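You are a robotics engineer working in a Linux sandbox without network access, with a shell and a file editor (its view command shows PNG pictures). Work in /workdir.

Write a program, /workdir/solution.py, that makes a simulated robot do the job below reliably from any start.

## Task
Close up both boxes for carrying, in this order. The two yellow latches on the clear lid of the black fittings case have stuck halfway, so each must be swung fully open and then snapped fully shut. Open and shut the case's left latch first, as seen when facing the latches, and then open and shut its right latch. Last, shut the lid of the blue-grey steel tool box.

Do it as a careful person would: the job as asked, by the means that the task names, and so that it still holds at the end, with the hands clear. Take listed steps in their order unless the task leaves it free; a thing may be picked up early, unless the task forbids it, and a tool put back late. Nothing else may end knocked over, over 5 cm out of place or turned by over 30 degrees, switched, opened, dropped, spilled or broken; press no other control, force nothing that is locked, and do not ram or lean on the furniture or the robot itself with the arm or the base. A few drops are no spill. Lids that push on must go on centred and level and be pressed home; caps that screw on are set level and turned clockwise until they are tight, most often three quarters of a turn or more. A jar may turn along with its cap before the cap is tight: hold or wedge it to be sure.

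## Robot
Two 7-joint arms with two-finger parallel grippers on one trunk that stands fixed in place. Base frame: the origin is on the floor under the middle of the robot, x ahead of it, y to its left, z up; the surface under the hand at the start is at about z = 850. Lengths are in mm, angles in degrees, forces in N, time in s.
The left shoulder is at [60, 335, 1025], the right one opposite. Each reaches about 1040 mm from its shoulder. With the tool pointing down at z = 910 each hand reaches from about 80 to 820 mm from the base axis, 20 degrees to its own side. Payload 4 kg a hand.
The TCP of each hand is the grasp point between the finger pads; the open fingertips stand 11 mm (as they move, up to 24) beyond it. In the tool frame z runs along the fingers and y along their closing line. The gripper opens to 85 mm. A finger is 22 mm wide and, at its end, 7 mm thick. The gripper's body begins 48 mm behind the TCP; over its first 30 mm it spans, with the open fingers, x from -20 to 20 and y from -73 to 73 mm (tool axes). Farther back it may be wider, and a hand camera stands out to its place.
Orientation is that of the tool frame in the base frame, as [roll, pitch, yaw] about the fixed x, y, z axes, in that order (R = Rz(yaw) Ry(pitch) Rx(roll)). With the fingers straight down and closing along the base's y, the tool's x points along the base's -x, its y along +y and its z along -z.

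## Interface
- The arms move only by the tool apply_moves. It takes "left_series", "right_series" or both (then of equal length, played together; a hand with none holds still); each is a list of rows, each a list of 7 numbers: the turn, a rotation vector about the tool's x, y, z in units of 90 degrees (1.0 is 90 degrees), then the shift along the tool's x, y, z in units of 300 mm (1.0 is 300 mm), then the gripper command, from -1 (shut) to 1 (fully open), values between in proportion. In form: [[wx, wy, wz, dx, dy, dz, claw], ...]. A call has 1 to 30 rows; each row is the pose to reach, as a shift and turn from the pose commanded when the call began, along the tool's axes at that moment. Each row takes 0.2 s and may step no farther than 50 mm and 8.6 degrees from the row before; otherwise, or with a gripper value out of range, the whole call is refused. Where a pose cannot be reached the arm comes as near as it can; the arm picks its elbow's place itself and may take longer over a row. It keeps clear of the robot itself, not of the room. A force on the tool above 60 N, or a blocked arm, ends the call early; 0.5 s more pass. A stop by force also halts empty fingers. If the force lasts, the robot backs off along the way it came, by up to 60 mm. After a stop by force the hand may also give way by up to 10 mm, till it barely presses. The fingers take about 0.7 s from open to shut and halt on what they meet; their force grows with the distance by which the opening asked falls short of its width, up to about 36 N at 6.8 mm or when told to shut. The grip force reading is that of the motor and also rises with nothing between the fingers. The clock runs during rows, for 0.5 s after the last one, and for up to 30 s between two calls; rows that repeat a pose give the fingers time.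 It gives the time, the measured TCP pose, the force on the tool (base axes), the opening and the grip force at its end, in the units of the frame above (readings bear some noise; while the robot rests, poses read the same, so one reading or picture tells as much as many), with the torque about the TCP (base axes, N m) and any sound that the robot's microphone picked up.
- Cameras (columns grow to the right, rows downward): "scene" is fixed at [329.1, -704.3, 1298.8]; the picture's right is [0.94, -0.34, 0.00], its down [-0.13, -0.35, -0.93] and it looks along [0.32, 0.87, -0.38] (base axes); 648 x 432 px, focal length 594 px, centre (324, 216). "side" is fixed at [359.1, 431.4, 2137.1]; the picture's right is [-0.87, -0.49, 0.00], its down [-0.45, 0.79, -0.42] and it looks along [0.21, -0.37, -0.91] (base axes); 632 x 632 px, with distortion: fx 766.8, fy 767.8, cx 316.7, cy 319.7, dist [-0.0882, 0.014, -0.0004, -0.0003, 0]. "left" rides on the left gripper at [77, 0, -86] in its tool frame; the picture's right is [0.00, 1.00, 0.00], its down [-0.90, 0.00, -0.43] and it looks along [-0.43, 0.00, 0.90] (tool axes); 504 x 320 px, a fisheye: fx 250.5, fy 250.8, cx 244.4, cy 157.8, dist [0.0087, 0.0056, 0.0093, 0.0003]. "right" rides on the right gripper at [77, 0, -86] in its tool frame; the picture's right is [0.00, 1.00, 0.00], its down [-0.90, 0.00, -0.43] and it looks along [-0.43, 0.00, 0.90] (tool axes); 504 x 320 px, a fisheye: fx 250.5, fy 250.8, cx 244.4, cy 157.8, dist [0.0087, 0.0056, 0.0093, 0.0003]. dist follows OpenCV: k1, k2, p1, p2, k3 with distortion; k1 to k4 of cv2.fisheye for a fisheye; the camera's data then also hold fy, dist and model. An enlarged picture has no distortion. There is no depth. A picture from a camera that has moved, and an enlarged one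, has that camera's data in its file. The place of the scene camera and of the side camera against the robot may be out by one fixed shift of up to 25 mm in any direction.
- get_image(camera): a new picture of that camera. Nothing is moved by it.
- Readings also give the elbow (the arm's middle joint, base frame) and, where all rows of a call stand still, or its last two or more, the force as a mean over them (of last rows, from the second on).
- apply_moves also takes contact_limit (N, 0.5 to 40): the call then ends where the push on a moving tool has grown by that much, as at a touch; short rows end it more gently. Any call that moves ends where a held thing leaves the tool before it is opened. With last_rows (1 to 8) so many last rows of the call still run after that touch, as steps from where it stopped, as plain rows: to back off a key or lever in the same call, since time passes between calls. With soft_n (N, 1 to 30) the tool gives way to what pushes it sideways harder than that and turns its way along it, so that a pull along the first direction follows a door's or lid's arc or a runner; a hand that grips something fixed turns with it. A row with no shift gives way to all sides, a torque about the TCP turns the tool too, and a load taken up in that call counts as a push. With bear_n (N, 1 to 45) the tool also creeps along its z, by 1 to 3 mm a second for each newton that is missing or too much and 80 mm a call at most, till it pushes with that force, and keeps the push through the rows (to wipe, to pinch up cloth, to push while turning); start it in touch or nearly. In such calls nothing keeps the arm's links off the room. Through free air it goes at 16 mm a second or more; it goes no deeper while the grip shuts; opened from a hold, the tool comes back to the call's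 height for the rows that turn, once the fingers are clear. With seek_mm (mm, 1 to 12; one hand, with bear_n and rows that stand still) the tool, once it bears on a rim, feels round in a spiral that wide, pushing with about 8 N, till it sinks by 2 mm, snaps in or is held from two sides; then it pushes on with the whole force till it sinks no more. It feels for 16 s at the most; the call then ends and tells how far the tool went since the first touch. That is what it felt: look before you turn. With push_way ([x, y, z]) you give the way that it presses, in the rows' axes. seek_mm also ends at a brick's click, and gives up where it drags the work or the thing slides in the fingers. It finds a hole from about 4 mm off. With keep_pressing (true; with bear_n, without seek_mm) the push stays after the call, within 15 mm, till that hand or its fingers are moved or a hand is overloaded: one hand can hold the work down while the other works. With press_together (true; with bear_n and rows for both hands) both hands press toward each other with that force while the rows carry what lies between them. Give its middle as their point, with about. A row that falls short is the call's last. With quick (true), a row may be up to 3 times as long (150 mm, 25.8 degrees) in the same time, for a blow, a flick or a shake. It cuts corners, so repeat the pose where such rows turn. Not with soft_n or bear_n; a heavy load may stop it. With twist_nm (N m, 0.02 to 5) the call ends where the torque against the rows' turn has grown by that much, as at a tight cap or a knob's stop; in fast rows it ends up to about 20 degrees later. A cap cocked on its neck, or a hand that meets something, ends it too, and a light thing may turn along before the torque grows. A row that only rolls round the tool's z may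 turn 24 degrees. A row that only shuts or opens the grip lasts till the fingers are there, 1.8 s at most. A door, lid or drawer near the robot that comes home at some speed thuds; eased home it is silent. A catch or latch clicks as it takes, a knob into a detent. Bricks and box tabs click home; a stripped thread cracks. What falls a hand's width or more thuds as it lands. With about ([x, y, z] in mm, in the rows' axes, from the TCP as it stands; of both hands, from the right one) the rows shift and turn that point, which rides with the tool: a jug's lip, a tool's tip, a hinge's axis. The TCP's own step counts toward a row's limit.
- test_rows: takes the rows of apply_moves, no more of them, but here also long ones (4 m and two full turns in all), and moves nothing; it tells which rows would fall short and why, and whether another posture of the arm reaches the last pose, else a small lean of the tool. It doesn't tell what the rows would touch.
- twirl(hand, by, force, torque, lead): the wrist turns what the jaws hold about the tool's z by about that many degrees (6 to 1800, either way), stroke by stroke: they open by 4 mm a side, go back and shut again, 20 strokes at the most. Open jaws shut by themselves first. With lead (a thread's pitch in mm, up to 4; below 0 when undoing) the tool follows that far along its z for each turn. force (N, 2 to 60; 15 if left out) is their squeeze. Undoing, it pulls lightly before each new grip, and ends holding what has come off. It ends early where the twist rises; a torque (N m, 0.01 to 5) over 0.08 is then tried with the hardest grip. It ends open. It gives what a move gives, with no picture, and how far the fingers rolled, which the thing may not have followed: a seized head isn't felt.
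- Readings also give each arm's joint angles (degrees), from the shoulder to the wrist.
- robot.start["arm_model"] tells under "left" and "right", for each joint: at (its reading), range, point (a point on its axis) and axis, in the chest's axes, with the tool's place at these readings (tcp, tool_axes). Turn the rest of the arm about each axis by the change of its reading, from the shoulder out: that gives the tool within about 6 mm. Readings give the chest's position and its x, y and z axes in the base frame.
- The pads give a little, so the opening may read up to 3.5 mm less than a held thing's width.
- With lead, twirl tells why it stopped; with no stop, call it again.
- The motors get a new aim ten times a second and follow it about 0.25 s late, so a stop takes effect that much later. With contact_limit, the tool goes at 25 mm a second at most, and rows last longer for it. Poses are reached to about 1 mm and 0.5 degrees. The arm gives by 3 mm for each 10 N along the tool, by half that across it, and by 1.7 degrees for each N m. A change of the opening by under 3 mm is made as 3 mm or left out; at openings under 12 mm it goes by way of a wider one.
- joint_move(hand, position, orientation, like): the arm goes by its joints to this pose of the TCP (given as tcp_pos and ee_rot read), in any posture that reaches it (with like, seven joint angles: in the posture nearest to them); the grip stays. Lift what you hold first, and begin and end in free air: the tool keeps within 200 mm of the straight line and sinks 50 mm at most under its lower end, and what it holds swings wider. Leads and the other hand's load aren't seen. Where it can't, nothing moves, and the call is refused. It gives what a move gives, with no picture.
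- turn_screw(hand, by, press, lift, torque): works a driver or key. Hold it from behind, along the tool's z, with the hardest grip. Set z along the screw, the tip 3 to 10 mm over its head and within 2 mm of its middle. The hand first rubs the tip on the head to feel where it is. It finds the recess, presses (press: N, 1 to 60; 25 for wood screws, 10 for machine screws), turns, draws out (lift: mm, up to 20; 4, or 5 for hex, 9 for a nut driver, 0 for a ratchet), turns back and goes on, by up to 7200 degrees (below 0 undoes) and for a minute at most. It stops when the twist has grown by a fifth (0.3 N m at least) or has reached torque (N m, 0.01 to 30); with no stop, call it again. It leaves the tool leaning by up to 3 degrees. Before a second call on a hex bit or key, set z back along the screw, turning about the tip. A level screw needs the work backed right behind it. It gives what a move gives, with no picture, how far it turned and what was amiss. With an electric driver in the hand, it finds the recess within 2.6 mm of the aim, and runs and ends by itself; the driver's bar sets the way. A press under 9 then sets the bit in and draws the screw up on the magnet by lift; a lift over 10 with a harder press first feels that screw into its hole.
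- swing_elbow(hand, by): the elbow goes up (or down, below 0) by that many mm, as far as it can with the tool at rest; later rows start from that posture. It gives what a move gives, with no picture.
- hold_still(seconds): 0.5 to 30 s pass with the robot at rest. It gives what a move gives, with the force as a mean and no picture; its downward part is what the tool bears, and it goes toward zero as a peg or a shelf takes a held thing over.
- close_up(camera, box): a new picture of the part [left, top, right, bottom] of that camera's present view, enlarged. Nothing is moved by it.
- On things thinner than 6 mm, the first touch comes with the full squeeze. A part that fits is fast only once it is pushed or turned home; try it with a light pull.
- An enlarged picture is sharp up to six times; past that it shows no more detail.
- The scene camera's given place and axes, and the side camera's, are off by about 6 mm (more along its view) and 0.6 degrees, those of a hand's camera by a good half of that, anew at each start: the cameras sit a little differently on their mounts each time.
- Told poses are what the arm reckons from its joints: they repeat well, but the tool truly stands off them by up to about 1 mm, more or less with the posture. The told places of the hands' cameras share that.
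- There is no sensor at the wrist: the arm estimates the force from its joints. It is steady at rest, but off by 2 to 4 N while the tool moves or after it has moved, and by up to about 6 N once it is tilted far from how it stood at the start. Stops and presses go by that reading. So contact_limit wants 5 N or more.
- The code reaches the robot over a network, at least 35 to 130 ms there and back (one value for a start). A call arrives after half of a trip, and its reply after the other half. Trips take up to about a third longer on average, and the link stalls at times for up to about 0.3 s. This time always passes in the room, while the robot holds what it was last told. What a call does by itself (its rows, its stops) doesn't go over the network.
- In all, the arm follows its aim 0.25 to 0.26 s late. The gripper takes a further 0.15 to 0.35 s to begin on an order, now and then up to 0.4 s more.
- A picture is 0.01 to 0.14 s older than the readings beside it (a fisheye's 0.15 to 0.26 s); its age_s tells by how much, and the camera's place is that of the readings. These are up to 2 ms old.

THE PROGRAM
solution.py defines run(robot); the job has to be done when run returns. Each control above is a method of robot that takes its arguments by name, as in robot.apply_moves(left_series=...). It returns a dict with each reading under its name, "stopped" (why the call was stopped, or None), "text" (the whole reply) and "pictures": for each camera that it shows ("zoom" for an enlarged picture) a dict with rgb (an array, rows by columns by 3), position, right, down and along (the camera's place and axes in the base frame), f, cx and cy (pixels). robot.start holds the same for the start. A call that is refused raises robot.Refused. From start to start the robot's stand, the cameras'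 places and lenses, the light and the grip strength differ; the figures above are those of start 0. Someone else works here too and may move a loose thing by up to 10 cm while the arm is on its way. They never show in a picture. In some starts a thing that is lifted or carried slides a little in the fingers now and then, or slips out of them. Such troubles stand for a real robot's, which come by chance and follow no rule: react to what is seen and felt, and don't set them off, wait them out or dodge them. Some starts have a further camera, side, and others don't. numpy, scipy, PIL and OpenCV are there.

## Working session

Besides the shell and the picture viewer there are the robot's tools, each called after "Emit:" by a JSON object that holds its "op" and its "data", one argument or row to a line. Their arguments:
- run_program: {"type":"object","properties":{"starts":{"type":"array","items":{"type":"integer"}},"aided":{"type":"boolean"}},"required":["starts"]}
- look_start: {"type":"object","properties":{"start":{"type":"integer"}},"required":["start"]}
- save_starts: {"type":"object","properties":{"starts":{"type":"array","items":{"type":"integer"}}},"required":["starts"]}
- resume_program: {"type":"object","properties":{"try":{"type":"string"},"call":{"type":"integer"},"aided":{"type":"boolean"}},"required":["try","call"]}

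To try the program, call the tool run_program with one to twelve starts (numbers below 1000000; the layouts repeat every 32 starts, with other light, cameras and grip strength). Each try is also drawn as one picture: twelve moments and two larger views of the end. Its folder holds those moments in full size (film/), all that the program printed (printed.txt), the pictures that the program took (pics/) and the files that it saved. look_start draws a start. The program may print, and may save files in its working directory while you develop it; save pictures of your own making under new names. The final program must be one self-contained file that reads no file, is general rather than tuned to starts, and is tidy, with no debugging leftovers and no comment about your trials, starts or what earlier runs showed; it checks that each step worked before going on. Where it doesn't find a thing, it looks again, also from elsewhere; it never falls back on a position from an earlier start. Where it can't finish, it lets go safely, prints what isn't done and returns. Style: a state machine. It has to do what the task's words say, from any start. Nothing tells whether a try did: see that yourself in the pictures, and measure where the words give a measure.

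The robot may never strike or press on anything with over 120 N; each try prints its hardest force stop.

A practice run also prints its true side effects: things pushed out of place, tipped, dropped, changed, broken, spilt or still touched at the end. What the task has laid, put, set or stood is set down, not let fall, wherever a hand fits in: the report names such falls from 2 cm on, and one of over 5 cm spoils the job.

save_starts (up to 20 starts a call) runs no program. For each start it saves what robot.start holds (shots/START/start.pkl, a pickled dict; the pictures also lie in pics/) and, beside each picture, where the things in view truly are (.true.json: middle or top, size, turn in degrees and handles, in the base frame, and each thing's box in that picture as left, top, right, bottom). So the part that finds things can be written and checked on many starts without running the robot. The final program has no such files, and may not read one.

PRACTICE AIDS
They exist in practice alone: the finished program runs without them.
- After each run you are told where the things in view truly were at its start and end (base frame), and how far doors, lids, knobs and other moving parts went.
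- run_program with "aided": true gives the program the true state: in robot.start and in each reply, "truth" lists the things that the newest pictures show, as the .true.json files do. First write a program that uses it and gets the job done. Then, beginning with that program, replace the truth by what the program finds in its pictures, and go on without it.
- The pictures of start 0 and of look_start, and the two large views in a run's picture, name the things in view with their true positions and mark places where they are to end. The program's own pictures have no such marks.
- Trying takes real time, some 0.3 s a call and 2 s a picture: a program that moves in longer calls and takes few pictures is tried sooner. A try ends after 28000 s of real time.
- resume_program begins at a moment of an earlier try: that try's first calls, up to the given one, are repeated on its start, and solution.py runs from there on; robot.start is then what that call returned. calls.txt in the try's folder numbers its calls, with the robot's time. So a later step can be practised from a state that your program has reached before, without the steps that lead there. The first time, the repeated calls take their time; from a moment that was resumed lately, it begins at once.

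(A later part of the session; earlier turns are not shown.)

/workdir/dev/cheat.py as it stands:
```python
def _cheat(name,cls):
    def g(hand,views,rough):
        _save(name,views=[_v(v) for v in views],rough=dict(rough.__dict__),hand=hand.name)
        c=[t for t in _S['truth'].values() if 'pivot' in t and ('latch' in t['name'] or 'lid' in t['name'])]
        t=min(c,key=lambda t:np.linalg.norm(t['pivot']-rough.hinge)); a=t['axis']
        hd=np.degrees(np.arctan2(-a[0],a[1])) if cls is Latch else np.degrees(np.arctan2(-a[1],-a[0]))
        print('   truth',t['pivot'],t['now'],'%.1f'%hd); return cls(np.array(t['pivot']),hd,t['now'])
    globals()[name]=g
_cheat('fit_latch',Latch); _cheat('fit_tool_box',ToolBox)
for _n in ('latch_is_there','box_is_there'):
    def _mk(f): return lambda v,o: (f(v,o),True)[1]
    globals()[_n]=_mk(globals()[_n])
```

```bash
cd /workdir; ls; ls dev; ls runs; wc -l dev/main.py dev/hook.py dev/cheat.py; cat dev/main.py
```

```text
dev
pics
runs
shots
solution.py
start0
cheat.py
e1.py
e2.py
e3.py
e4.py
fit0.py
fit1.py
hook.py
kin.py
lib.py
m1.png
m2.png
main.py
mont.py
show.py
summ.py
t1.py
t2.py
t3.py
004_start0
005_start0
006_start0
007_start0
008_start0
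009_start0
010_start2
  928 dev/main.py
   59 dev/hook.py
   12 dev/cheat.py
  999 total
"""Close up the fittings case and the steel tool box.

Each latch is pinched by its sides and swung open about its own hinge, then
pushed shut with the closed fingertips until it clicks. The tool box's lid is
taken by its wire handle and eased down. Latches and box are found by fitting
their shapes to pictures from the hand cameras, before and after every step.

Lengths are in mm, angles in degrees and forces in N. A pose is a pair of the
TCP's position and the matrix whose columns are the tool's axes.
"""
import itertools
from collections import Counter
from dataclasses import dataclass, replace

import cv2
import numpy as np
from scipy.ndimage import map_coordinates
from scipy.optimize import least_squares
from scipy.spatial.transform import Rotation

UP = np.array([0.0, 0.0, 1.0])
BENCH_Z = 850.0
TRAVEL_Z = 1200.0           # the hands clear everything on the bench at this height

# The gripper, in its tool frame.
FULL_OPENING = 85.0
FINGER_CORNER = np.array([11.0, 0.0, 24.0])     # camera-side end of a nearly shut finger
CAMERA_AT = np.array([77.0, 0.0, -86.0])
CAMERA_AXES = np.array([[0.0, 1.0, 0.0], [-0.9025, 0.0, -0.4307], [-0.4307, 0.0, 0.9025]])
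MOUNT_DOUBT = np.array([3.0, 3.0, 3.0, 0.35, 0.35, 0.35])   # of the camera's place and turn

# A shut latch as blocks, from its hinge: (outward, along the hinge, up).
LATCH_BLOCKS = [
    ((4.2, 6.8), (-20.0, 20.0), (-27.8, 5.0)),          # plate
    ((-3.2, 6.8), (-20.0, 20.0), (2.0, 5.0)),           # top flange
    ((-0.6, 6.8), (-20.0, 20.0), (-27.8, -25.1)),       # hook
    ((4.2, 12.9), (-13.1, 13.1), (-27.8, -25.2)),       # finger lip
]
LATCH_CORNERS = np.array([list(itertools.product(*block)) for block in LATCH_BLOCKS])
LATCH_MIDDLE = np.array([5.5, 0.0, -12.0])
LATCH_HEIGHT = 75.0         # of its hinge above the bench
LATCH_SPACING = 304.0
LATCH_SPLAY = 10.0          # each latch is turned outward on the case's curved front
LATCH_TRAVEL = 80.0
RIM_CLEARANCE = 15.5        # open fingers stay this far out from the hinge, off the case's rim

# The tool box, from the middle of its hinge: (along the hinge, to the front, up).
BOX_HINGE_HEIGHT = 67.0
BOX_HALF_LENGTH, BOX_BACK, BOX_FRONT, BOX_RIM = 157.0, 5.0, 199.0, -2.0
LID_HALF_LENGTH, LID_BACK, LID_FRONT, LID_TOP, LID_SKIRT = 159.5, 3.0, 201.3, 1.5, -12.0
HANDLE = np.array([-41.0, 102.0, 30.0])         # middle of the handle's bar
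LID_TRAVEL = 105.0


class Trouble(Exception):
    """A step did not work."""


# ---------------------------------------------------------------- geometry

def unit(v):
    return v / np.linalg.norm(v, axis=-1, keepdims=True)


def level(heading):
    return np.array([np.cos(np.radians(heading)), np.sin(np.radians(heading)), 0.0])


def turn(axis, angle):
    return Rotation.from_rotvec(axis * np.radians(angle)).as_matrix()


def tool_axes(along, camera_side):
    x = unit(camera_side - along * (camera_side @ along))
    return np.column_stack([x, np.cross(along, x), along])


def aim(heading, dip):
    """Tool axes for fingers that point along the heading and dip down, the camera on top."""
    c, s = np.cos(np.radians(dip)), np.sin(np.radians(dip))
    return tool_axes(level(heading) * c - UP * s, level(heading) * s + UP * c)


def placed(point, axes, tool_point):
    """The pose that brings a point of the tool frame to a point in the room."""
    return point - axes @ tool_point, axes


def backed(pose, by):
    return pose[0] - pose[1][:, 2] * by, pose[1]


def raised(pose, z):
    return np.array([*pose[0][:2], max(z, pose[0][2])]), pose[1]


def gap(a, b):
    """Distance and angle between two poses."""
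    return np.linalg.norm(a[0] - b[0]), np.degrees(Rotation.from_matrix(a[1].T @ b[1]).magnitude())


def in_steps(start, poses, step, step_angle):
    steps = []
    for goal in poses:
        distance, angle = gap(start, goal)
        count = max(1, int(np.ceil(max(distance / step, angle / step_angle))))
        spin = Rotation.from_matrix(start[1].T @ goal[1]).as_rotvec()
        for part in np.arange(1, count + 1) / count:
            steps.append((start[0] + (goal[0] - start[0]) * part,
                          start[1] @ Rotation.from_rotvec(spin * part).as_matrix()))
        start = goal
    return steps


# ---------------------------------------------------------------- cameras

@dataclass
class View:
    """A picture with its camera: place, axes (right, down, along) and lens."""
    rgb: np.ndarray
    position: np.ndarray
    axes: np.ndarray
    focal: np.ndarray
    centre: np.ndarray
    fisheye: np.ndarray

    @classmethod
    def of(cls, p):
        return cls(np.asarray(p["rgb"]), np.array(p["position"], float),
                   unit(np.array([p["right"], p["down"], p["along"]], float)),
                   np.array([p["f"], p.get("fy", p["f"])], float), np.array([p["cx"], p["cy"]], float),
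                   np.array(p["dist"], float) if p.get("model") == "fisheye" else None)

    def corrected(self, mount, shift=0.0):
        """The same view with the camera shifted and turned on its mount."""
        return replace(self, position=self.position + mount[:3] @ self.axes + shift,
                       axes=Rotation.from_rotvec(np.radians(mount[3:])).as_matrix() @ self.axes)

    def project(self, points):
        seen = (points - self.position) @ self.axes.T
        across, depth = seen[..., :2], seen[..., 2:]
        if self.fisheye is None:
            return self.centre + self.focal * across / np.maximum(depth, 1.0)
        radius = np.linalg.norm(across, axis=-1, keepdims=True) + 1e-9
        angle = np.arctan2(radius, depth)
        bent = angle * np.polyval([*self.fisheye[::-1], 1.0], angle ** 2)
        return self.centre + self.focal * across / radius * bent

    def shows(self, pixels, border=0):
        return ((pixels >= border) & (pixels <= np.array(self.rgb.shape[1::-1]) - 1 - border)).all(-1)

    def mm_per_pixel(self, point):
        return np.linalg.norm(point - self.position) / self.focal[0]

    def plan(self, corner, size, cell):
        """The picture redrawn on a level plane, rows along x and columns along y."""
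        grid = np.zeros((*size, 3))
        grid[..., :2] = np.moveaxis(np.indices(size), 0, -1) * cell
        pixels = self.project(grid + corner).astype(np.float32)
        return cv2.remap(self.rgb, pixels, None, cv2.INTER_LINEAR)


def adjust(hand, views, guess, misfit, scale):
    """Fit an object's parameters together with the camera's mount and each view's small error.

    misfit(parameters, index, view) gives one view's residuals in mm. Returns the parameters,
    the corrected views, and the mount with its new weight.
    """
    n = len(guess)

    def cameras(x):
        return [view.corrected(x[n:n + 6], shift) for view, shift in zip(views, x[n + 6:].reshape(-1, 3))]

    def residuals(x):
        parts = []
        for index, view in enumerate(cameras(x)):
            r = misfit(x[:n], index, view)
            robust = np.sign(r) * np.sqrt(np.log1p((r / scale) ** 2))
            parts.append(robust * np.sqrt(40.0 / max(len(r), 40)))
        return np.concatenate([*parts, hand.mount_weight @ (x[n:n + 6] - hand.mount), x[n + 6:] / 0.5])

    start = np.concatenate([guess, hand.mount, np.zeros(3 * len(views))])
    fit = least_squares(lambda d: residuals(start + d), np.zeros(len(start)),
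                        x_scale="jac", max_nfev=30, ftol=1e-4)
    x = start + fit.x
    doubt = np.linalg.inv(fit.jac.T @ fit.jac + 1e-6 * np.eye(len(x)))[n:n + 6, n:n + 6]
    return x[:n], cameras(x), (x[n:n + 6], np.linalg.cholesky(np.linalg.inv(doubt)).T)


# ---------------------------------------------------------------- the latches

@dataclass
class Latch:
    hinge: np.ndarray
    heading: float          # the way that one looks when facing the latch
    angle: float            # 0 is shut

    @property
    def outward(self):
        return -level(self.heading)

    @property
    def axis(self):
        return level(self.heading + 90.0)

    def point(self, local, angle=None):
        swing = turn(self.axis, self.angle if angle is None else angle)
        return self.hinge + local @ np.array([self.outward, self.axis, UP]) @ swing.T

    def outline_distance(self, view, pixels):
        """Signed distance in mm from pixels to the latch's outline in a view."""
        distances = []
        for corners in view.project(self.point(LATCH_CORNERS)):
            hull = corners[cv2.convexHull(corners.astype(np.float32), returnPoints=False)[:, 0]]
            normals = unit((np.roll(hull, -1, 0) - hull)[:, ::-1] * [1.0, -1.0] + 1e-9)
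            distances.append((pixels @ normals.T - (hull * normals).sum(1)).max(1))
        return np.min(distances, 0) * view.mm_per_pixel(self.hinge)


def yellowness(rgb):
    r, g, b = np.moveaxis(cv2.GaussianBlur(rgb.astype(np.float32), (0, 0), 0.8), -1, 0)
    return (np.minimum(r, 1.4 * g) - b) / (np.maximum(r, g) + 12.0)


def find_latch_pair(view):
    """Rough places of the left and right latch: two yellow patches the right way apart."""
    cell, z = 2.0, BENCH_Z + LATCH_HEIGHT - 4.0
    corner = np.array([300.0, -750.0, z])
    mask = (yellowness(view.plan(corner, (350, 650), cell)) > 0.5).astype(np.uint8)
    contours = cv2.findContours(mask, cv2.RETR_EXTERNAL, cv2.CHAIN_APPROX_SIMPLE)[0]
    patches = []
    for contour in contours:
        (column, row), sides, _ = cv2.minAreaRect(contour)
        if 8.0 < min(sides) * cell and 28.0 < max(sides) * cell < 70.0:
            patches.append(corner + np.array([row, column, 0.0]) * cell)
    pairs = [(abs(np.linalg.norm(a - b) - LATCH_SPACING), a, b)
             for a, b in itertools.permutations(patches, 2) if a[1] > b[1]]
    pairs = [pair for pair in pairs if pair[0] < 20.0]
    if not pairs:
        return None
    _, left, right = min(pairs, key=lambda pair: pair[0])
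    heading = np.degrees(np.arctan2(right[0] - left[0], left[1] - right[1]))
    return {side: Latch(middle + level(heading + splay) * 12.0 + UP * 4.0, heading + splay, LATCH_TRAVEL / 2)
            for side, middle, splay in (("left", left, -LATCH_SPLAY), ("right", right, LATCH_SPLAY))}


def latch_outline(view, near):
    """Pixels on the outline of the latch that a close view shows whole."""
    yellow = yellowness(view.rgb)
    scale = view.mm_per_pixel(near)
    if (yellow > 0.5).sum() * scale ** 2 < 200.0:
        raise Trouble("the latch is not where it was seen")
    mask = (yellow > 0.72 * np.median(yellow[yellow > 0.5])).astype(np.uint8)
    mask = cv2.morphologyEx(mask, cv2.MORPH_OPEN, np.ones((5, 5), np.uint8))
    contours = cv2.findContours(mask, cv2.RETR_EXTERNAL, cv2.CHAIN_APPROX_NONE)[0]
    outline = max(contours, key=cv2.contourArea, default=np.zeros((1, 1, 2)))[:, 0].astype(float)
    if not view.shows(outline, 2).all():
        raise Trouble("the latch is not wholly in view")
    return outline[::max(1, len(outline) // 150)]


def fit_latch(hand, views, rough):
    """The latch whose shape best explains its outlines in several views."""
    outlines = [latch_outline(view, rough.hinge) for view in views]

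    def misfit(x, index, view):
        return Latch(x[:3], x[3], x[4]).outline_distance(view, outlines[index])

    def off_centre(point):
        return np.concatenate([view.corrected(hand.mount).project(point) - outline.mean(0)
                               for view, outline in zip(views, outlines)])

    middle = least_squares(off_centre, rough.hinge).x
    fits = []
    for angle in (5.0, LATCH_TRAVEL / 2, LATCH_TRAVEL):
        x = np.array([*(middle - Latch(np.zeros(3), rough.heading, angle).point(LATCH_MIDDLE)),
                      rough.heading, angle])
        for scale in (1.5, 0.3):
            x, cameras, mount = adjust(hand, views, x, misfit, scale)
        support = [np.mean(np.abs(misfit(x, *view)) < 0.5) for view in enumerate(cameras)]
        fits.append((np.mean(support), min(support), x, mount))
    _, least_support, x, mount = max(fits, key=lambda fit: fit[0])
    if least_support < 0.5 or not -6.0 < x[4] < LATCH_TRAVEL + 6.0:
        raise Trouble("the views of the latch do not agree")
    hand.mount, hand.mount_weight = mount
    return Latch(x[:3], x[3], x[4])


def latch_is_there(view, latch):
    """Whether the yellow in a view lies on the latch as it was measured."""
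    rows, columns = np.nonzero(yellowness(view.rgb)[::4, ::4] > 0.6)
    if len(rows) * (4 * view.mm_per_pixel(latch.hinge)) ** 2 < 200.0:
        return False
    return np.mean(latch.outline_distance(view, 4.0 * np.column_stack([columns, rows])) < 1.5) > 0.93


def latch_views(latch):
    """For each wanted view, poses from the best to the most easily reached."""
    def pose(aside, dip):
        return placed(latch.point(LATCH_MIDDLE), aim(latch.heading + aside, dip), np.array([10.0, 0.0, 90.0]))

    return [[pose(aside * part, 60.0 + (dip - 60.0) * part) for part in (1.0, 0.75, 0.5, 0.25, 0.0)]
            for aside, dip in ((0.0, 35.0), (35.0, 50.0), (0.0, 75.0), (-35.0, 50.0))]


def opening_path(latch, dip):
    """Poses of a pinch on the latch's sides, from the grip to just past fully open."""
    axes = aim(latch.heading, dip)
    edge = latch.point(np.array([6.0, 0.0, -24.7]))
    reach = min(((edge - latch.hinge) @ latch.outward - RIM_CLEARANCE) / np.cos(np.radians(dip)), 12.0)
    grip = placed(edge + axes[:, 2] * reach, axes, FINGER_CORNER - [0.0, 0.0, 1.0])
    swings = [turn(latch.axis, by) for by in np.linspace(0.0, LATCH_TRAVEL + 6.0 - latch.angle, 16)]
    return [(latch.hinge + swing @ (grip[0] - latch.hinge), swing @ axes) for swing in swings]


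def closing_path(latch, dip):
    """Poses in which the shut fingertips sweep the latch down until it meets its catch."""
    axes = aim(latch.heading, dip)
    return [placed(latch.point(np.array([7.0, 0.0, -20.0]), angle), axes, FINGER_CORNER)
            for angle in np.linspace(latch.angle + 30.0, 14.0, 16)]


# ---------------------------------------------------------------- the tool box

@dataclass
class ToolBox:
    hinge: np.ndarray
    heading: float          # of the hinge; the box lies to its right
    angle: float            # of the lid, 0 is shut

    def axes(self, angle):
        """Rows: along the hinge, to the free edge, and out of the top of a lid at this angle."""
        along = level(self.heading)
        return np.array([along, np.cross(along, UP), UP]) @ turn(along, -angle).T

    def point(self, local, angle):
        return self.hinge + np.asarray(local) @ self.axes(angle)

    def rings(self):
        """Corners of the body's rim and foot, and of the lid's top and skirt."""
        def ring(half, back, front, height, angle):
            return self.point([[-half, back, height], [half, back, height],
< truncated lines 380-629 >
...   return max(((self.ease_along(joints, poses), joints) for joints in postures), default=(-np.inf, None),
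                   key=lambda entry: min(entry[0], 22.0) - 0.015 * np.abs(entry[1] - near).sum())


class Hand:
    """Moves one hand, and looks with its camera."""

    EASY, POSSIBLE = 10.0, 2.0

    def __init__(self, robot, name):
        self.robot, self.name = robot, name
        self.arm = Arm(robot.start, name)
        self.reply = robot.start
        self.target = self.pose
        self.opening = float(np.clip(self.width, 0.0, FULL_OPENING))
        self.clicked = False
        self.lens = None
        self.mount, self.mount_weight = np.zeros(6), np.diag(1.0 / MOUNT_DOUBT)

    def reading(self, key):
        return np.array(self.reply[f"{self.name}_{key}"], float)

    @property
    def pose(self):
        return self.reading("tcp_pos"), Rotation.from_euler("xyz", self.reading("ee_rot"), degrees=True).as_matrix()

    @property
    def width(self):
        return float(self.reading("width"))

    def push(self, poses, step=40.0, step_angle=7.0, rest=0, touch=None):
        """Go through the poses; False if a touch or anything else ended the move early."""
        steps = in_steps(self.target, poses, step, step_angle)
        steps += steps[-1:] * rest
        limit = {} if touch is None else {"contact_limit": touch}
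        for first in range(0, len(steps), 30):
            part = steps[first:first + 30]
            at, axes = self.target
            rows = [[*(Rotation.from_matrix(axes.T @ turned).as_rotvec() / (np.pi / 2)).tolist(),
                     *((point - at) @ axes / 300.0).tolist(), 2.0 * self.opening / FULL_OPENING - 1.0]
                    for point, turned in part]
            self.reply = self.robot.apply_moves(**{f"{self.name}_series": rows}, **limit)
            self.clicked |= "click" in str(self.reply.get("heard", ""))
            if self.reply["stopped"]:
                self.target = self.pose
                return False
            self.target = part[-1]
        return True

    def move(self, poses, **how):
        """Go through free air, and check that the hand arrives."""
        unhindered = self.push(poses, **how)
        distance, angle = gap(self.pose, poses[-1])
        if not unhindered or distance > 6.0 or angle > 3.0:
            self.target = self.pose
            raise Trouble(f"the {self.name} hand did not get through")

    def trim(self, pose):
        """Take out what the hand still stands off a pose."""
        for _ in range(2):
            if gap(self.pose, pose)[0] > 0.8:
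                self.push([(self.target[0] + pose[0] - self.pose[0], self.target[1])], rest=1)

    def grip(self, opening):
        self.opening = opening
        self.push([self.target], rest=5)

    def rise(self):
        if self.target[0][2] < TRAVEL_Z - 20.0:
            self.push([raised(self.target, TRAVEL_Z)])
            self.target = self.pose

    def can_follow(self, poses, ease):
        return self.arm.ease_along(self.reading("joint angles"), poses) >= ease

    def best_posture(self, poses):
        return self.arm.best_posture(poses, self.reading("joint angles"))

    def take_posture(self, pose, joints):
        """Change posture high above the bench."""
        self.rise()
        angles = Rotation.from_matrix(pose[1]).as_euler("xyz", degrees=True)
        try:
            self.reply = self.robot.joint_move(hand=self.name, position=pose[0].tolist(),
                                               orientation=angles.tolist(), like=joints.tolist())
        except self.robot.Refused as refusal:
            raise Trouble(f"the {self.name} arm cannot change its posture ({refusal})") from refusal
        self.target = self.pose
        if self.reply["stopped"] or gap(self.pose, pose)[0] > 10.0:
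            raise Trouble(f"the {self.name} arm was stopped while changing its posture")

    def prepare(self, paths):
        """Choose the first path that is easily followed, in another posture if need be; gives its index."""
        for index, path in enumerate(paths):
            if self.can_follow(path, self.EASY):
                return index
        plans = [self.best_posture([raised(path[0], TRAVEL_Z), *path]) for path in paths]
        index = max(range(len(paths)), key=lambda i: min(plans[i][0], 2 * self.EASY))
        if plans[index][0] < self.POSSIBLE:
            raise Trouble(f"it is out of the {self.name} arm's reach")
        self.take_posture(raised(paths[index][0], TRAVEL_Z), plans[index][1])
        return index

    def travel(self, pose):
        """Go to a pose above the bench's things by way of the travelling height."""
        self.rise()
        path = [raised(pose, TRAVEL_Z), pose]
        self.prepare([path])
        self.move(path, rest=2)

    def look(self):
        self.lens = View.of(self.robot.get_image(camera=self.name)["pictures"][self.name])
        return self.lens

    def look_closely(self, point, radius):
        """An enlarged picture of what lies within the radius round a point."""
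        at, axes = self.pose
        camera = replace(self.lens or self.look(), position=at + axes @ CAMERA_AT, axes=CAMERA_AXES @ axes.T)
        pixel, half = camera.corrected(self.mount).project(point), radius / camera.mm_per_pixel(point)
        box = np.clip([pixel - half, pixel + half], 0, camera.rgb.shape[1::-1]).astype(int)
        reply = self.robot.close_up(camera=self.name, box=box.ravel().tolist())
        return View.of(reply["pictures"]["zoom"])

    def look_round(self, wanted, point, radius):
        """Enlarged pictures of a point from each of the wanted views that the arm can reach."""
        views = []
        for choices in wanted:
            pose = next((pose for pose in choices if self.can_follow([pose], self.POSSIBLE)), None)
            if pose is not None:
                self.move([pose], rest=2)
                views.append(self.look_closely(point, radius))
        if len(views) < 2:
            raise Trouble(f"the {self.name} hand cannot get enough views")
        return views


# ---------------------------------------------------------------- the job

class Job:
    """The state machine. Each state does one step and names the next state."""

    LATCH_OPEN, LATCH_SHUT, LID_SHUT = LATCH_TRAVEL - 4.0, 3.5, 1.5     # angles that count as done
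    VISITS = {"open_latch": 4, "shut_latch": 4, "lower_lid": 4}         # for each part; other states 12
    PINCH_DIPS, PUSH_DIPS, LID_SLANTS = (50.0, 42.0, 60.0, 34.0, 70.0), (60.0, 66.0, 52.0), (45.0, 55.0, 35.0)

    def __init__(self, robot):
        self.robot = robot
        self.hands = {name: Hand(robot, name) for name in ("left", "right")}
        self.hand = None
        self.to_do = [("left", "open"), ("left", "shut"), ("right", "open"), ("right", "shut"), ("lid", "shut")]
        self.latches, self.box = {}, None
        self.visits = Counter()

    @property
    def part(self):
        return self.to_do[0][0]

    def run(self):
        state = "clear_hands"
        while self.to_do:
            self.visits[state, self.part] += 1
            if self.visits[state, self.part] > self.VISITS.get(state, 12):
                break
            try:
                state = getattr(self, state)()
            except (Trouble, self.robot.Refused) as trouble:
                print(f"{state.replace('_', ' ')}: {trouble}")
                self.let_go()
                state = "clear_hands"
        for hand in self.hands.values():
            self.park(hand)
        for part, goal in self.to_do:
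            print("Not done:", goal, "the", "tool box's lid" if part == "lid" else f"{part} latch")
        if not self.to_do:
            print("Both latches were swung open and snapped shut, and the tool box's lid is shut.")

    def let_go(self):
        """Loosen the working hand's grip and draw it back along its fingers."""
        hand = self.hand
        if hand is not None and hand.target[0][2] < BENCH_Z + 280.0:
            if hand.opening == 0.0 and hand.width > 3.0:
                hand.grip(min(hand.width + 14.0, FULL_OPENING))
            hand.push([backed(hand.target, 50.0)], step=15.0)

    def park(self, hand):
        try:
            hand.travel((np.array([470.0, 370.0 * hand.arm.side, TRAVEL_Z]), aim(0.0, 50.0)))
        except (Trouble, self.robot.Refused) as trouble:
            print(f"parking: {trouble}")

    def work_with(self, name):
        """Make this the working hand, with the other one out of its way."""
        if self.hand not in (None, self.hands[name]):
            self.park(self.hand)
        self.hand = self.hands[name]
        return self.hand

    def survey(self, hand, lookouts, find):
        """Look from one place after another, beginning with a new one each time, until find succeeds."""
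        first = self.visits["survey", self.part] % len(lookouts)
        self.visits["survey", self.part] += 1
        hand.rise()
        hand.opening = FULL_OPENING
        for x, y, dip in lookouts[first:] + lookouts[:first]:
            hand.travel((np.array([x, y, TRAVEL_Z]), aim(0.0, dip)))
            found = find(hand.look())
            if found is not None:
                return found
        raise Trouble("it was not seen from any side")

    # The states.

    def clear_hands(self):
        for hand in self.hands.values():
            if hand is self.hand:
                hand.rise()
            else:
                self.park(hand)
        return "find_box" if self.part == "lid" else "find_case"

    def find_case(self):
        hand = self.work_with("right")
        lookouts = [(470.0, -220.0, 50.0), (420.0, -120.0, 50.0), (520.0, -320.0, 45.0), (520.0, -50.0, 40.0)]
        self.latches = self.survey(hand, lookouts, lambda view: find_latch_pair(view.corrected(hand.mount)))
        return "go_to_latch"

    def go_to_latch(self):
        latch = self.latches[self.part]
        paths = [opening_path(replace(latch, angle=LATCH_TRAVEL / 2), dip)[::5] for dip in self.PINCH_DIPS]
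        ease = {name: min(Hand.EASY, max(self.hands[name].best_posture(path)[0] for path in paths))
                for name in ("right", "left")}
        self.work_with(max(ease, key=ease.get)).travel(latch_views(latch)[0][-1])
        return "measure_latch"

    def measure_latch(self):
        hand, latch = self.hand, self.latches[self.part]
        hand.opening = FULL_OPENING
        hand.prepare([[latch_views(latch)[0][-1]]])
        views = hand.look_round(latch_views(latch), latch.point(LATCH_MIDDLE), 48.0)
        latch = self.latches[self.part] = fit_latch(hand, views, latch)
        if self.to_do[0][1] == "open":
            if latch.angle < self.LATCH_OPEN:
                return "open_latch"
            self.to_do.pop(0)
        if latch.angle > self.LATCH_SHUT:
            return "shut_latch"
        self.to_do.pop(0)
        return "find_box" if self.part == "lid" else "find_case"

    def come_to_latch(self, paths, opening):
        """Bring the fingers to the start of one of the paths, and see that the latch has not moved."""
        hand, latch = self.hand, self.latches[self.part]
        ways_in = [[raised(backed(path[0], 25.0), latch.hinge[2] + 70.0), backed(path[0], 25.0)] for path in paths]
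        index = hand.prepare([way_in + path for way_in, path in zip(ways_in, paths)])
        hand.opening = opening
        hand.move(ways_in[index][:1], rest=3)
        hand.move(ways_in[index][1:], rest=2, touch=12.0)
        hand.trim(ways_in[index][1])
        if not latch_is_there(hand.look_closely(latch.point(LATCH_MIDDLE), 40.0).corrected(hand.mount), latch):
            raise Trouble("the latch has moved")
        return paths[index]

    def leave_latch(self):
        clear = backed(self.hand.target, 35.0)
        self.hand.push([clear, raised(clear, self.latches[self.part].hinge[2] + 75.0)], step=20.0)

    def open_latch(self):
        hand = self.hand
        path = self.come_to_latch([opening_path(self.latches[self.part], dip) for dip in self.PINCH_DIPS], 56.0)
        hand.move(path[:1], step=4.0, rest=1, touch=9.0)
        hand.trim(path[0])
        hand.grip(0.0)
        if not 20.0 < hand.width < 46.0:
            raise Trouble("the fingers missed the latch")
        hand.push(path[1:], rest=2, touch=25.0)
        hand.grip(58.0)
        self.leave_latch()
        return "measure_latch"

    def shut_latch(self):
        hand, latch = self.hand, self.latches[self.part]
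        path = self.come_to_latch([closing_path(latch, dip) for dip in self.PUSH_DIPS], 0.0)
        hand.clicked = False
        hand.push(path, step=4.0, touch=20.0)
        press = -0.6 * latch.outward - 0.8 * UP     # bearing down on the lip keeps the case from sliding
        for _ in range(12):
            if hand.clicked or np.linalg.norm(hand.reading("force")) > 45.0:
                break
            if not hand.push([(hand.target[0] + 2.0 * press, hand.target[1])]):
                break
        self.leave_latch()
        return "measure_latch"

    def find_box(self):
        hand = self.work_with("left")
        lookouts = [(500.0, 180.0, 42.0), (480.0, 290.0, 45.0), (500.0, 60.0, 42.0), (420.0, 200.0, 50.0)]
        self.box = self.survey(hand, lookouts, lambda view: find_tool_box(hand, view))
        return "measure_box"

    def measure_box(self):
        hand = self.hand
        hand.opening = FULL_OPENING
        hand.travel(box_views(self.box)[0][-1])
        views = hand.look_round(box_views(self.box), self.box.point([0.0, 50.0, 50.0], 0.0), 240.0)
        self.box = fit_tool_box(hand, views, self.box)
        if self.box.angle > self.LID_SHUT:
            return "lower_lid"
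        self.to_do.pop(0)
        return "done"

    def lower_lid(self):
        hand, box = self.hand, self.box
        paths = [lid_path(box, slant) for slant in self.LID_SLANTS]
        ways_in = [[raised(backed(path[0], 55.0), box.hinge[2] + 270.0), backed(path[0], 55.0)] for path in paths]
        index = hand.prepare([way_in + path for way_in, path in zip(ways_in, paths)])
        path, (above, before) = paths[index], ways_in[index]
        hand.opening = 30.0
        hand.move([above], rest=2)
        hand.move([before], rest=2, touch=12.0)
        hand.trim(before)
        if not box_is_there(hand.look().corrected(hand.mount), box):
            raise Trouble("the tool box has moved")
        hand.move(path[:1], step=4.0, rest=1, touch=9.0)
        hand.trim(path[0])
        hand.grip(0.0)
        if not 2.0 < hand.width < 14.0:
            raise Trouble("the fingers missed the handle")
        if not hand.push(path[1:], touch=30.0):
            raise Trouble("the lid did not come down with the hand")
        hand.push([lid_pose(box, -4.0, self.LID_SLANTS[index])], step=1.0, touch=12.0)
        hand.grip(22.0)
        hand.push([backed(hand.target, 50.0)], step=15.0)
        return "measure_box"


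def run(robot):
    Job(robot).run()
```

```bash
cd /workdir; cat dev/hook.py; echo ------; cat dev/cheat.py; echo -----; cat dev/show.py; echo ----; cat dev/t3.py; echo ----; cat dev/mont.py
```

```text
# ======== practice wrapper ========
import pickle as _pk, time as _time
np.set_printoptions(precision=1, suppress=True, linewidth=200)
_S={'truth':{}, 'n':0, 't':0}
class _Spy:
    def __init__(s,r): s._r=r; s.start=r.start; s.Refused=r.Refused
    def __getattr__(s,k):
        f=getattr(s._r,k)
        def g(**kw):
            o=f(**kw); _S['t']=o.get('t',_S['t'])
            if o.get('pictures'):
                for t in o.get('truth',[]): _S['truth'][t['name']]=t
            if o.get('stopped') or o.get('heard'): print('   [%s %s] %s | %s'%(k,o.get('t'),(o.get('stopped') or '')[:110],o.get('heard')))
            return o
        return g
def _save(kind,**kw):
    _S['n']+=1; _pk.dump(dict(kw,truth=dict(_S['truth'])),open('D%02d_%s.pkl'%(_S['n'],kind),'wb'))
def _v(v): return dict(v.__dict__)
def _terr(o):
    c=[t for t in _S['truth'].values() if 'pivot' in t and ('latch' in t['name'] or 'lid' in t['name'])]
    if not c: return ''
    t=min(c,key=lambda t:np.linalg.norm(t['pivot']-o.hinge)); return 'ERR %s true %.1f'%(o.hinge-t['pivot'],t['now'])
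def _wrap_fit(name):
    f=globals()[name]
    def g(hand,views,rough):
        _save(name,views=[_v(v) for v in views],rough=dict(rough.__dict__),hand=hand.name); t0=_time.process_time()
        o=f(hand,views,rough); print('  ',name,hand.name,len(views),o.hinge,'hd %.1f ang %.1f'%(o.heading,o.angle),_terr(o),'mount',hand.mount[:3],'rough off',rough.hinge-o.hinge,'cpu %.0f'%(_time.process_time()-t0)); return o
    globals()[name]=g
_wrap_fit('fit_latch'); _wrap_fit('fit_tool_box')
def _wrap_there(name):
    f=globals()[name]
    def g(view,o):
        _save(name,views=[_v(view)],obj=dict(o.__dict__)); return f(view,o)
    globals()[name]=g
_wrap_there('latch_is_there'); _wrap_there('box_is_there')
_flp=find_latch_pair
def find_latch_pair(view):
    _save('pair',views=[_v(view)]); return _flp(view)
_ftb=find_tool_box
def find_tool_box(hand,view):
    _save('findbox',views=[_v(view)]); return _ftb(hand,view)
_push=Hand.push
def _p(self,poses,**kw):
    o=_push(self,poses,**kw); F=self.reading('force')
    if np.linalg.norm(F)>7 or (self.opening==0 and self.width>1): print('     push t%.0f'%_S['t'],self.pose[0],'off',self.pose[0]-self.target[0],'F',F,'w',self.width)
    return o
Hand.push=_p
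_tp=Hand.take_posture
def _t(self,pose,j): print('     posture',self.name,pose[0],j.round()); return _tp(self,pose,j)
Hand.take_posture=_t
for _n in 'clear_hands find_case go_to_latch measure_latch open_latch shut_latch find_box measure_box lower_lid'.split():
    def _mk(n,f):
        def g(self): print(n,self.part,'t',_S['t']); return f(self)
        return g
    setattr(Job,_n,_mk(_n,getattr(Job,_n)))
def run(robot):
    Job(_Spy(robot)).run()
------
def _cheat(name,cls):
    def g(hand,views,rough):
        _save(name,views=[_v(v) for v in views],rough=dict(rough.__dict__),hand=hand.name)
        c=[t for t in _S['truth'].values() if 'pivot' in t and ('latch' in t['name'] or 'lid' in t['name'])]
        t=min(c,key=lambda t:np.linalg.norm(t['pivot']-rough.hinge)); a=t['axis']
        hd=np.degrees(np.arctan2(-a[0],a[1])) if cls is Latch else np.degrees(np.arctan2(-a[1],-a[0]))
        print('   truth',t['pivot'],t['now'],'%.1f'%hd); return cls(np.array(t['pivot']),hd,t['now'])
    globals()[name]=g
_cheat('fit_latch',Latch); _cheat('fit_tool_box',ToolBox)
for _n in ('latch_is_there','box_is_there'):
    def _mk(f): return lambda v,o: (f(v,o),True)[1]
    globals()[_n]=_mk(globals()[_n])
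-----
import sys,pickle,time; sys.path.insert(0,'dev')
from main import *
from mont import mont
np.set_printoptions(precision=1, suppress=True, linewidth=200)
class H:
    def __init__(s): s.mount=np.zeros(6); s.mount_weight=np.diag(1/MOUNT_DOUBT)
def load(f):
    d=pickle.load(open(f,'rb')); d['views']=[View(**v) for v in d['views']]; return d
if __name__=='__main__':
    ims=[]
    for f in sys.argv[3:]:
        d=load(f)
        for v in d['views']:
            im=v.rgb[...,::-1].copy()
            if 'fit_latch' in f:
                try:
                    for u in latch_outline(v,d['rough']['hinge']): cv2.circle(im,tuple(int(a) for a in u),2,(255,0,0),-1)
                except Trouble as e: print(e)
            ims.append(im)
    cv2.imwrite('dev/m1.png',mont(ims,int(sys.argv[1]),float(sys.argv[2])))
----
import sys,pickle,time; sys.path.insert(0,'dev')
from main import *
np.set_printoptions(precision=1, suppress=True, linewidth=200)
class H:
    def __init__(s): s.mount=np.zeros(6); s.mount_weight=np.diag(1/MOUNT_DOUBT)
ld=lambda r,n: View.of(pickle.load(open(f'runs/{r}_start0/{n}.pkl','rb')))
print(find_latch_pair(ld('008','d1')))
t=time.time(); h=H(); b=find_tool_box(h,ld('008','d0')); print(b,time.time()-t)
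t=time.time(); print(fit_tool_box(h,[ld('008',n) for n in ('d2','d3','d5')],b),h.mount,time.time()-t)
t=time.time(); h=H(); print(fit_latch(h,[ld('004',n) for n in ('a1','a2')],Latch(np.array([655,0,925.]),-10,40)),h.mount,time.time()-t)
----
import sys,pickle,numpy as np,cv2
def mont(ims,cols,scale=1.0):
    ims=[cv2.resize(i,None,fx=scale,fy=scale,interpolation=cv2.INTER_AREA if scale<1 else cv2.INTER_CUBIC) for i in ims]
    h=max(i.shape[0] for i in ims);w=max(i.shape[1] for i in ims)
    rows=(len(ims)+cols-1)//cols
    o=np.zeros((rows*h,cols*w,3),np.uint8)
    for k,i in enumerate(ims):
        o[k//cols*h:k//cols*h+i.shape[0],k%cols*w:k%cols*w+i.shape[1]]=i
    return o
if __name__=='__main__':
    out=sys.argv[1];cols=int(sys.argv[2]);sc=float(sys.argv[3])
    ims=[]
    for f in sys.argv[4:]:
        i=cv2.imread(f); cv2.putText(i,f[-28:],(3,14),0,0.45,(0,255,0),1); ims.append(i)
    cv2.imwrite(out,mont(ims,cols,sc))
```

```bash
cd /workdir; sed -n 372,640p dev/main.py
```

```text
def brightness(rgb):
    return cv2.GaussianBlur(np.log(rgb.astype(np.float32).mean(2) + 20.0), (0, 0), 0.8)


def match_edges(view, grey, box, reach):
    """Look across each visible edge of the box, up to reach mm to each side, for an edge in the picture.

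    Returns the indices of the edge points, the pixels found, the edges' normals in the picture,
    and a strength from 0 to 1 for each.
    """
    points, ways = box.edge_points()
    pixels = view.project(points)
    chosen = np.flatnonzero(view.shows(pixels, 8) & ~box.hides(points, view.position))
    pixels = pixels[chosen]
    along = unit(view.project(points[chosen] + ways[chosen]) - pixels + 1e-9)
    across = along[:, ::-1] * [1.0, -1.0]
    span = max(1.5, reach / view.mm_per_pixel(box.hinge))
    offsets = np.arange(-np.ceil(span) - 0.5, np.ceil(span) + 0.6, 0.5)
    patch = (pixels[:, None, None] + across[:, None, None] * offsets[:, None, None]
             + along[:, None, None] * np.arange(-5.0, 6.0, 2.0)[:, None])
    profile = map_coordinates(grey, [patch[..., 1], patch[..., 0]], order=1, mode="nearest")
    slopes = profile[:, 2:] - profile[:, :-2]
    steady = np.maximum(np.abs(slopes.mean(2)) - slopes.std(2), 0.0)
    offsets = offsets[1:-1]
    best = (np.sqrt(steady) * np.exp(-0.5 * (offsets / span) ** 2)).argmax(1)
    strength = steady[np.arange(len(best)), best]
    return chosen, pixels + across * offsets[best, None], across, strength / (strength + 0.02)


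def edge_support(view, grey, box, reach):
    strength = match_edges(view, grey, box, reach)[3]
    return strength.sum() / (len(strength) + 10.0)


def best_lid_angle(views, greys, box, reach):
    boxes = [replace(box, angle=angle) for angle in np.arange(0.0, LID_TRAVEL + 1.0, 1.5)]
    return max(boxes, key=lambda b: sum(edge_support(v, g, b, reach) for v, g in zip(views, greys)))


def settle_box(hand, views, greys, box, reaches):
    """Draw the box onto the edges in the views, looking less far for them each time."""
    cameras = [view.corrected(hand.mount) for view in views]
    for reach in reaches:
        matches = [match_edges(camera, grey, box, reach) for camera, grey in zip(cameras, greys)]
        edge_points = {}

        def misfit(x, index, view):
            key = x.tobytes()
            if key not in edge_points:
                edge_points[key] = ToolBox(x[:3], x[3], x[4]).edge_points()[0]
            chosen, pixels, across, strength = matches[index]
            off = ((view.project(edge_points[key][chosen]) - pixels) * across).sum(1) * strength
            on_bench = (x[2] - BENCH_Z - BOX_HINGE_HEIGHT) * 0.3
            return np.append(off * view.mm_per_pixel(box.hinge), on_bench)

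        x, cameras, mount = adjust(hand, views, [*box.hinge, box.heading, box.angle], misfit, max(0.7, reach / 3))
        box = ToolBox(x[:3], x[3], x[4])
    return box, [edge_support(camera, grey, box, 1.0) for camera, grey in zip(cameras, greys)], mount


def rim_candidates(view, count):
    """Likely places (middle, heading) of a rectangle the size of the box's rim."""
    cell, size = 2.5, 480
    corner = np.array([150.0, -400.0, BENCH_Z + BOX_HINGE_HEIGHT + BOX_RIM])
    grey = brightness(view.plan(corner, (size, size), cell))
    length, width = round(2 * BOX_HALF_LENGTH / cell), round((BOX_FRONT - BOX_BACK) / cell)

    def opposite_sides(image, side, apart):
        lines = np.abs(cv2.blur(cv2.Sobel(image, cv2.CV_32F, 1, 0), (1, 11)))
        lines = cv2.dilate(lines / (lines + 0.3), np.ones((1, 3), np.uint8))
        lines = cv2.blur(lines - cv2.blur(lines, (21, 1)), (1, side))
        return np.roll(lines, apart // 2, 1), np.roll(lines, -(apart // 2), 1)

    found = []
    for heading in np.arange(-90.0, 90.0, 1.5):
        warp = cv2.getRotationMatrix2D((size / 2, size / 2), -heading, 1.0)
        image = cv2.warpAffine(grey, warp, (size, size), borderMode=cv2.BORDER_REPLICATE)
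        sides = [*opposite_sides(image, length, width),
                 *(side.T for side in opposite_sides(np.ascontiguousarray(image.T), width, length))]
        score = np.mean(sides, 0) + np.min(sides, 0)
        for _ in range(3):
            _, value, _, at = cv2.minMaxLoc(score)
            cv2.circle(score, at, 8, -1.0, -1)
            column, row = cv2.invertAffineTransform(warp) @ [*at, 1.0]
            found.append((value, corner + np.array([row, column, 0.0]) * cell, heading))
    kept = []
    for _, middle, heading in sorted(found, key=lambda entry: -entry[0]):
        if all(np.linalg.norm(middle - m) > 15.0 or abs(heading - h) > 6.0 for m, h in kept):
            kept.append((middle, heading))
    return kept[:count]


def find_tool_box(hand, view):
    """Rough place of the tool box in one wide view."""
    camera, grey = view.corrected(hand.mount), brightness(view.rgb)
    boxes = []
    for middle, long_way in rim_candidates(camera, 8):
        for heading in (long_way, long_way + 180.0):
            hinge = middle + level(heading + 90.0) * (BOX_BACK + BOX_FRONT) / 2 - UP * BOX_RIM
            boxes.append(best_lid_angle([camera], [grey], ToolBox(hinge, heading, 0.0), 4.0))
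    boxes.sort(key=lambda box: -edge_support(camera, grey, box, 4.0))
    box, support, _ = max((settle_box(hand, [view], [grey], box, (6.0, 3.0)) for box in boxes[:4]),
                          key=lambda fit: fit[1][0])
    return box if support[0] > 0.4 else None


def fit_tool_box(hand, views, rough):
    greys = [brightness(view.rgb) for view in views]
    box = best_lid_angle([view.corrected(hand.mount) for view in views], greys, rough, 5.0)
    box, support, mount = settle_box(hand, views, greys, box, (10.0, 6.0, 4.0, 2.5, 1.5))
    if min(support) < 0.3:
        raise Trouble("the views of the tool box do not agree")
    hand.mount, hand.mount_weight = mount
    return box


def box_is_there(view, box):
    """Whether the box as it was measured fits a view better than it does when shifted."""
    grey = brightness(view.rgb)
    shifted = [edge_support(view, grey, replace(box, hinge=box.hinge + level(way) * 9.0), 2.0)
               for way in range(0, 360, 45)]
    return edge_support(view, grey, box, 2.0) > max(1.3 * np.median(shifted), max(shifted))


def box_views(box):
    """For each wanted view, poses from the best to the most easily reached, all above the open lid."""
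    middle = box.point([0.0, 50.0, 50.0], 0.0)

    def pose(aside, dip):
        axes = aim(box.heading + aside, dip)
        return raised(placed(middle, axes, np.array([-75.0, 0.0, 310.0])), box.hinge[2] + 250.0)

    return [[pose(aside * part, 45.0 + (dip - 45.0) * part) for part in (1.0, 0.75, 0.5, 0.25, 0.0)]
            for aside, dip in ((25.0, 35.0), (0.0, 55.0), (-45.0, 30.0))]


def lid_pose(box, angle, slant):
    """The pose that holds the handle's bar at this angle of the lid.

    The fingers slant along the bar. They turn less than the lid does, so the
    bar rolls between them and the wrist stays on the hinge's side.
    """
    along, _, outward = box.axes(angle - np.interp(angle, (0.0, LID_TRAVEL), (-30.0, 20.0)))
    fingers = along * np.cos(np.radians(slant)) - outward * np.sin(np.radians(slant))
    return placed(box.point(HANDLE, angle), tool_axes(fingers, outward), np.array([0.0, 0.0, 14.0]))


def lid_path(box, slant):
    return [lid_pose(box, angle, slant) for angle in np.linspace(box.angle, min(box.angle, 4.0), 30)]


# ---------------------------------------------------------------- the arms

class Arm:
    """An arm's kinematics, to choose postures that stay clear of its limits."""

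    def __init__(self, start, name):
        model = start["arm_model"][name]
        chest, origin = np.array(start["chest axes"]), np.array(start["chest position"])
        self.rest, self.range = np.array(model["at"]), np.array(model["range"])
        self.points = np.array(model["point"]) @ chest + origin
        self.axes = unit(np.array(model["axis"])) @ chest
        self.tool = np.array(model["tcp"]) @ chest + origin, (np.array(model["tool_axes"]) @ chest).T
        self.side = np.sign(self.points[1, 1])

    def forward(self, joints):
        """The tool's pose, and a point on each joint's axis with that axis."""
        spin, shift, points, axes = np.eye(3), np.zeros(3), [], []
        turns = turn(self.axes, (joints - self.rest)[:, None])
        for joint_turn, point, axis in zip(turns, self.points, self.axes):
            points.append(spin @ point + shift)
            axes.append(spin @ axis)
            spin, shift = spin @ joint_turn, shift + spin @ (point - joint_turn @ point)
        return (spin @ self.tool[0] + shift, spin @ self.tool[1]), np.array(points), np.array(axes)

    def solve(self, joints, pose, rounds):
        for _ in range(rounds):
            tool, points, axes = self.forward(joints)
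            error = np.append((pose[0] - tool[0]) / 300.0, Rotation.from_matrix(pose[1] @ tool[1].T).as_rotvec())
            if np.abs(error).max() < 1e-3:
                return joints
            jacobian = np.hstack([np.cross(axes, tool[0] - points) / 300.0, axes]).T
            step = np.degrees(jacobian.T @ np.linalg.solve(jacobian @ jacobian.T + 1e-3 * np.eye(6), error))
            joints = joints + step * min(1.0, 20.0 / np.abs(step).max())
        return None

    def ease(self, joints):
        """Above 0 where the joints are off their stops and singularities, and the elbow is up on its own side."""
        _, points, axes = self.forward(joints)
        jacobian = np.hstack([np.cross(axes, points[5] - points) / 300.0, axes])
        room = np.minimum(joints - self.range[:, 0], self.range[:, 1] - joints)
        ahead, aside, height = points[3] * [1.0, self.side, 1.0]
        elbow = min(ahead + 100.0, aside - 60.0, 720.0 - aside, height - 1120.0)
        return min(room[0::2].min() / 2, room[1::2].min() * 2, elbow / 5,
                   np.linalg.svd(jacobian, compute_uv=False)[-1] * 150.0)

    def ease_along(self, joints, poses):
        """The least ease on the way through the poses."""
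        least = np.inf
        for pose in in_steps(self.forward(joints)[0], poses, 25.0, 6.0):
            joints = self.solve(joints, pose, 12)
            if joints is None:
                return -np.inf
            least = min(least, self.ease(joints))
            if least < 0.0:
                break
        return least

    def best_posture(self, poses, near):
        """Joints at the first pose, not far from near, from which the others are easily followed, with that ease."""
        wrist = backed(poses[0], 310.0)[0] - self.points[1]
        bearing = np.degrees(np.arctan2(-self.side * wrist[1], wrist[0]))
        postures = []
        for swivel, roll, bend in itertools.product((0.0, 20.0, 45.0, -20.0), (0.0, 80.0, -80.0), (50.0, -50.0)):
            joints = self.solve(np.array([bearing - 1.5 * swivel, 25.0, -swivel, 100.0, roll, bend, -roll]),
                                poses[0], 40)
            if joints is not None:
                joints = (joints + 180.0) % 360.0 - 180.0
                if all(np.abs(joints - other).max() > 12.0 for other in postures):
                    postures.append(joints)
        return max(((self.ease_along(joints, poses), joints) for joints in postures), default=(-np.inf, None),
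                   key=lambda entry: min(entry[0], 22.0) - 0.015 * np.abs(entry[1] - near).sum())


class Hand:
    """Moves one hand, and looks with its camera."""

    EASY, POSSIBLE = 10.0, 2.0

    def __init__(self, robot, name):
        self.robot, self.name = robot, name
        self.arm = Arm(robot.start, name)
        self.reply = robot.start
        self.target = self.pose
        self.opening = float(np.clip(self.width, 0.0, FULL_OPENING))
        self.clicked = False
        self.lens = None
        self.mount, self.mount_weight = np.zeros(6), np.diag(1.0 / MOUNT_DOUBT)

    def reading(self, key):
        return np.array(self.reply[f"{self.name}_{key}"], float)

    @property
    def pose(self):
        return self.reading("tcp_pos"), Rotation.from_euler("xyz", self.reading("ee_rot"), degrees=True).as_matrix()

    @property
    def width(self):
        return float(self.reading("width"))

    def push(self, poses, step=40.0, step_angle=7.0, rest=0, touch=None):
        """Go through the poses; False if a touch or anything else ended the move early."""
        steps = in_steps(self.target, poses, step, step_angle)
        steps += steps[-1:] * rest
        limit = {} if touch is None else {"contact_limit": touch}
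        for first in range(0, len(steps), 30):
            part = steps[first:first + 30]
            at, axes = self.target
            rows = [[*(Rotation.from_matrix(axes.T @ turned).as_rotvec() / (np.pi / 2)).tolist(),
                     *((point - at) @ axes / 300.0).tolist(), 2.0 * self.opening / FULL_OPENING - 1.0]
                    for point, turned in part]
            self.reply = self.robot.apply_moves(**{f"{self.name}_series": rows}, **limit)
            self.clicked |= "click" in str(self.reply.get("heard", ""))
            if self.reply["stopped"]:
                self.target = self.pose
                return False
            self.target = part[-1]
        return True
```

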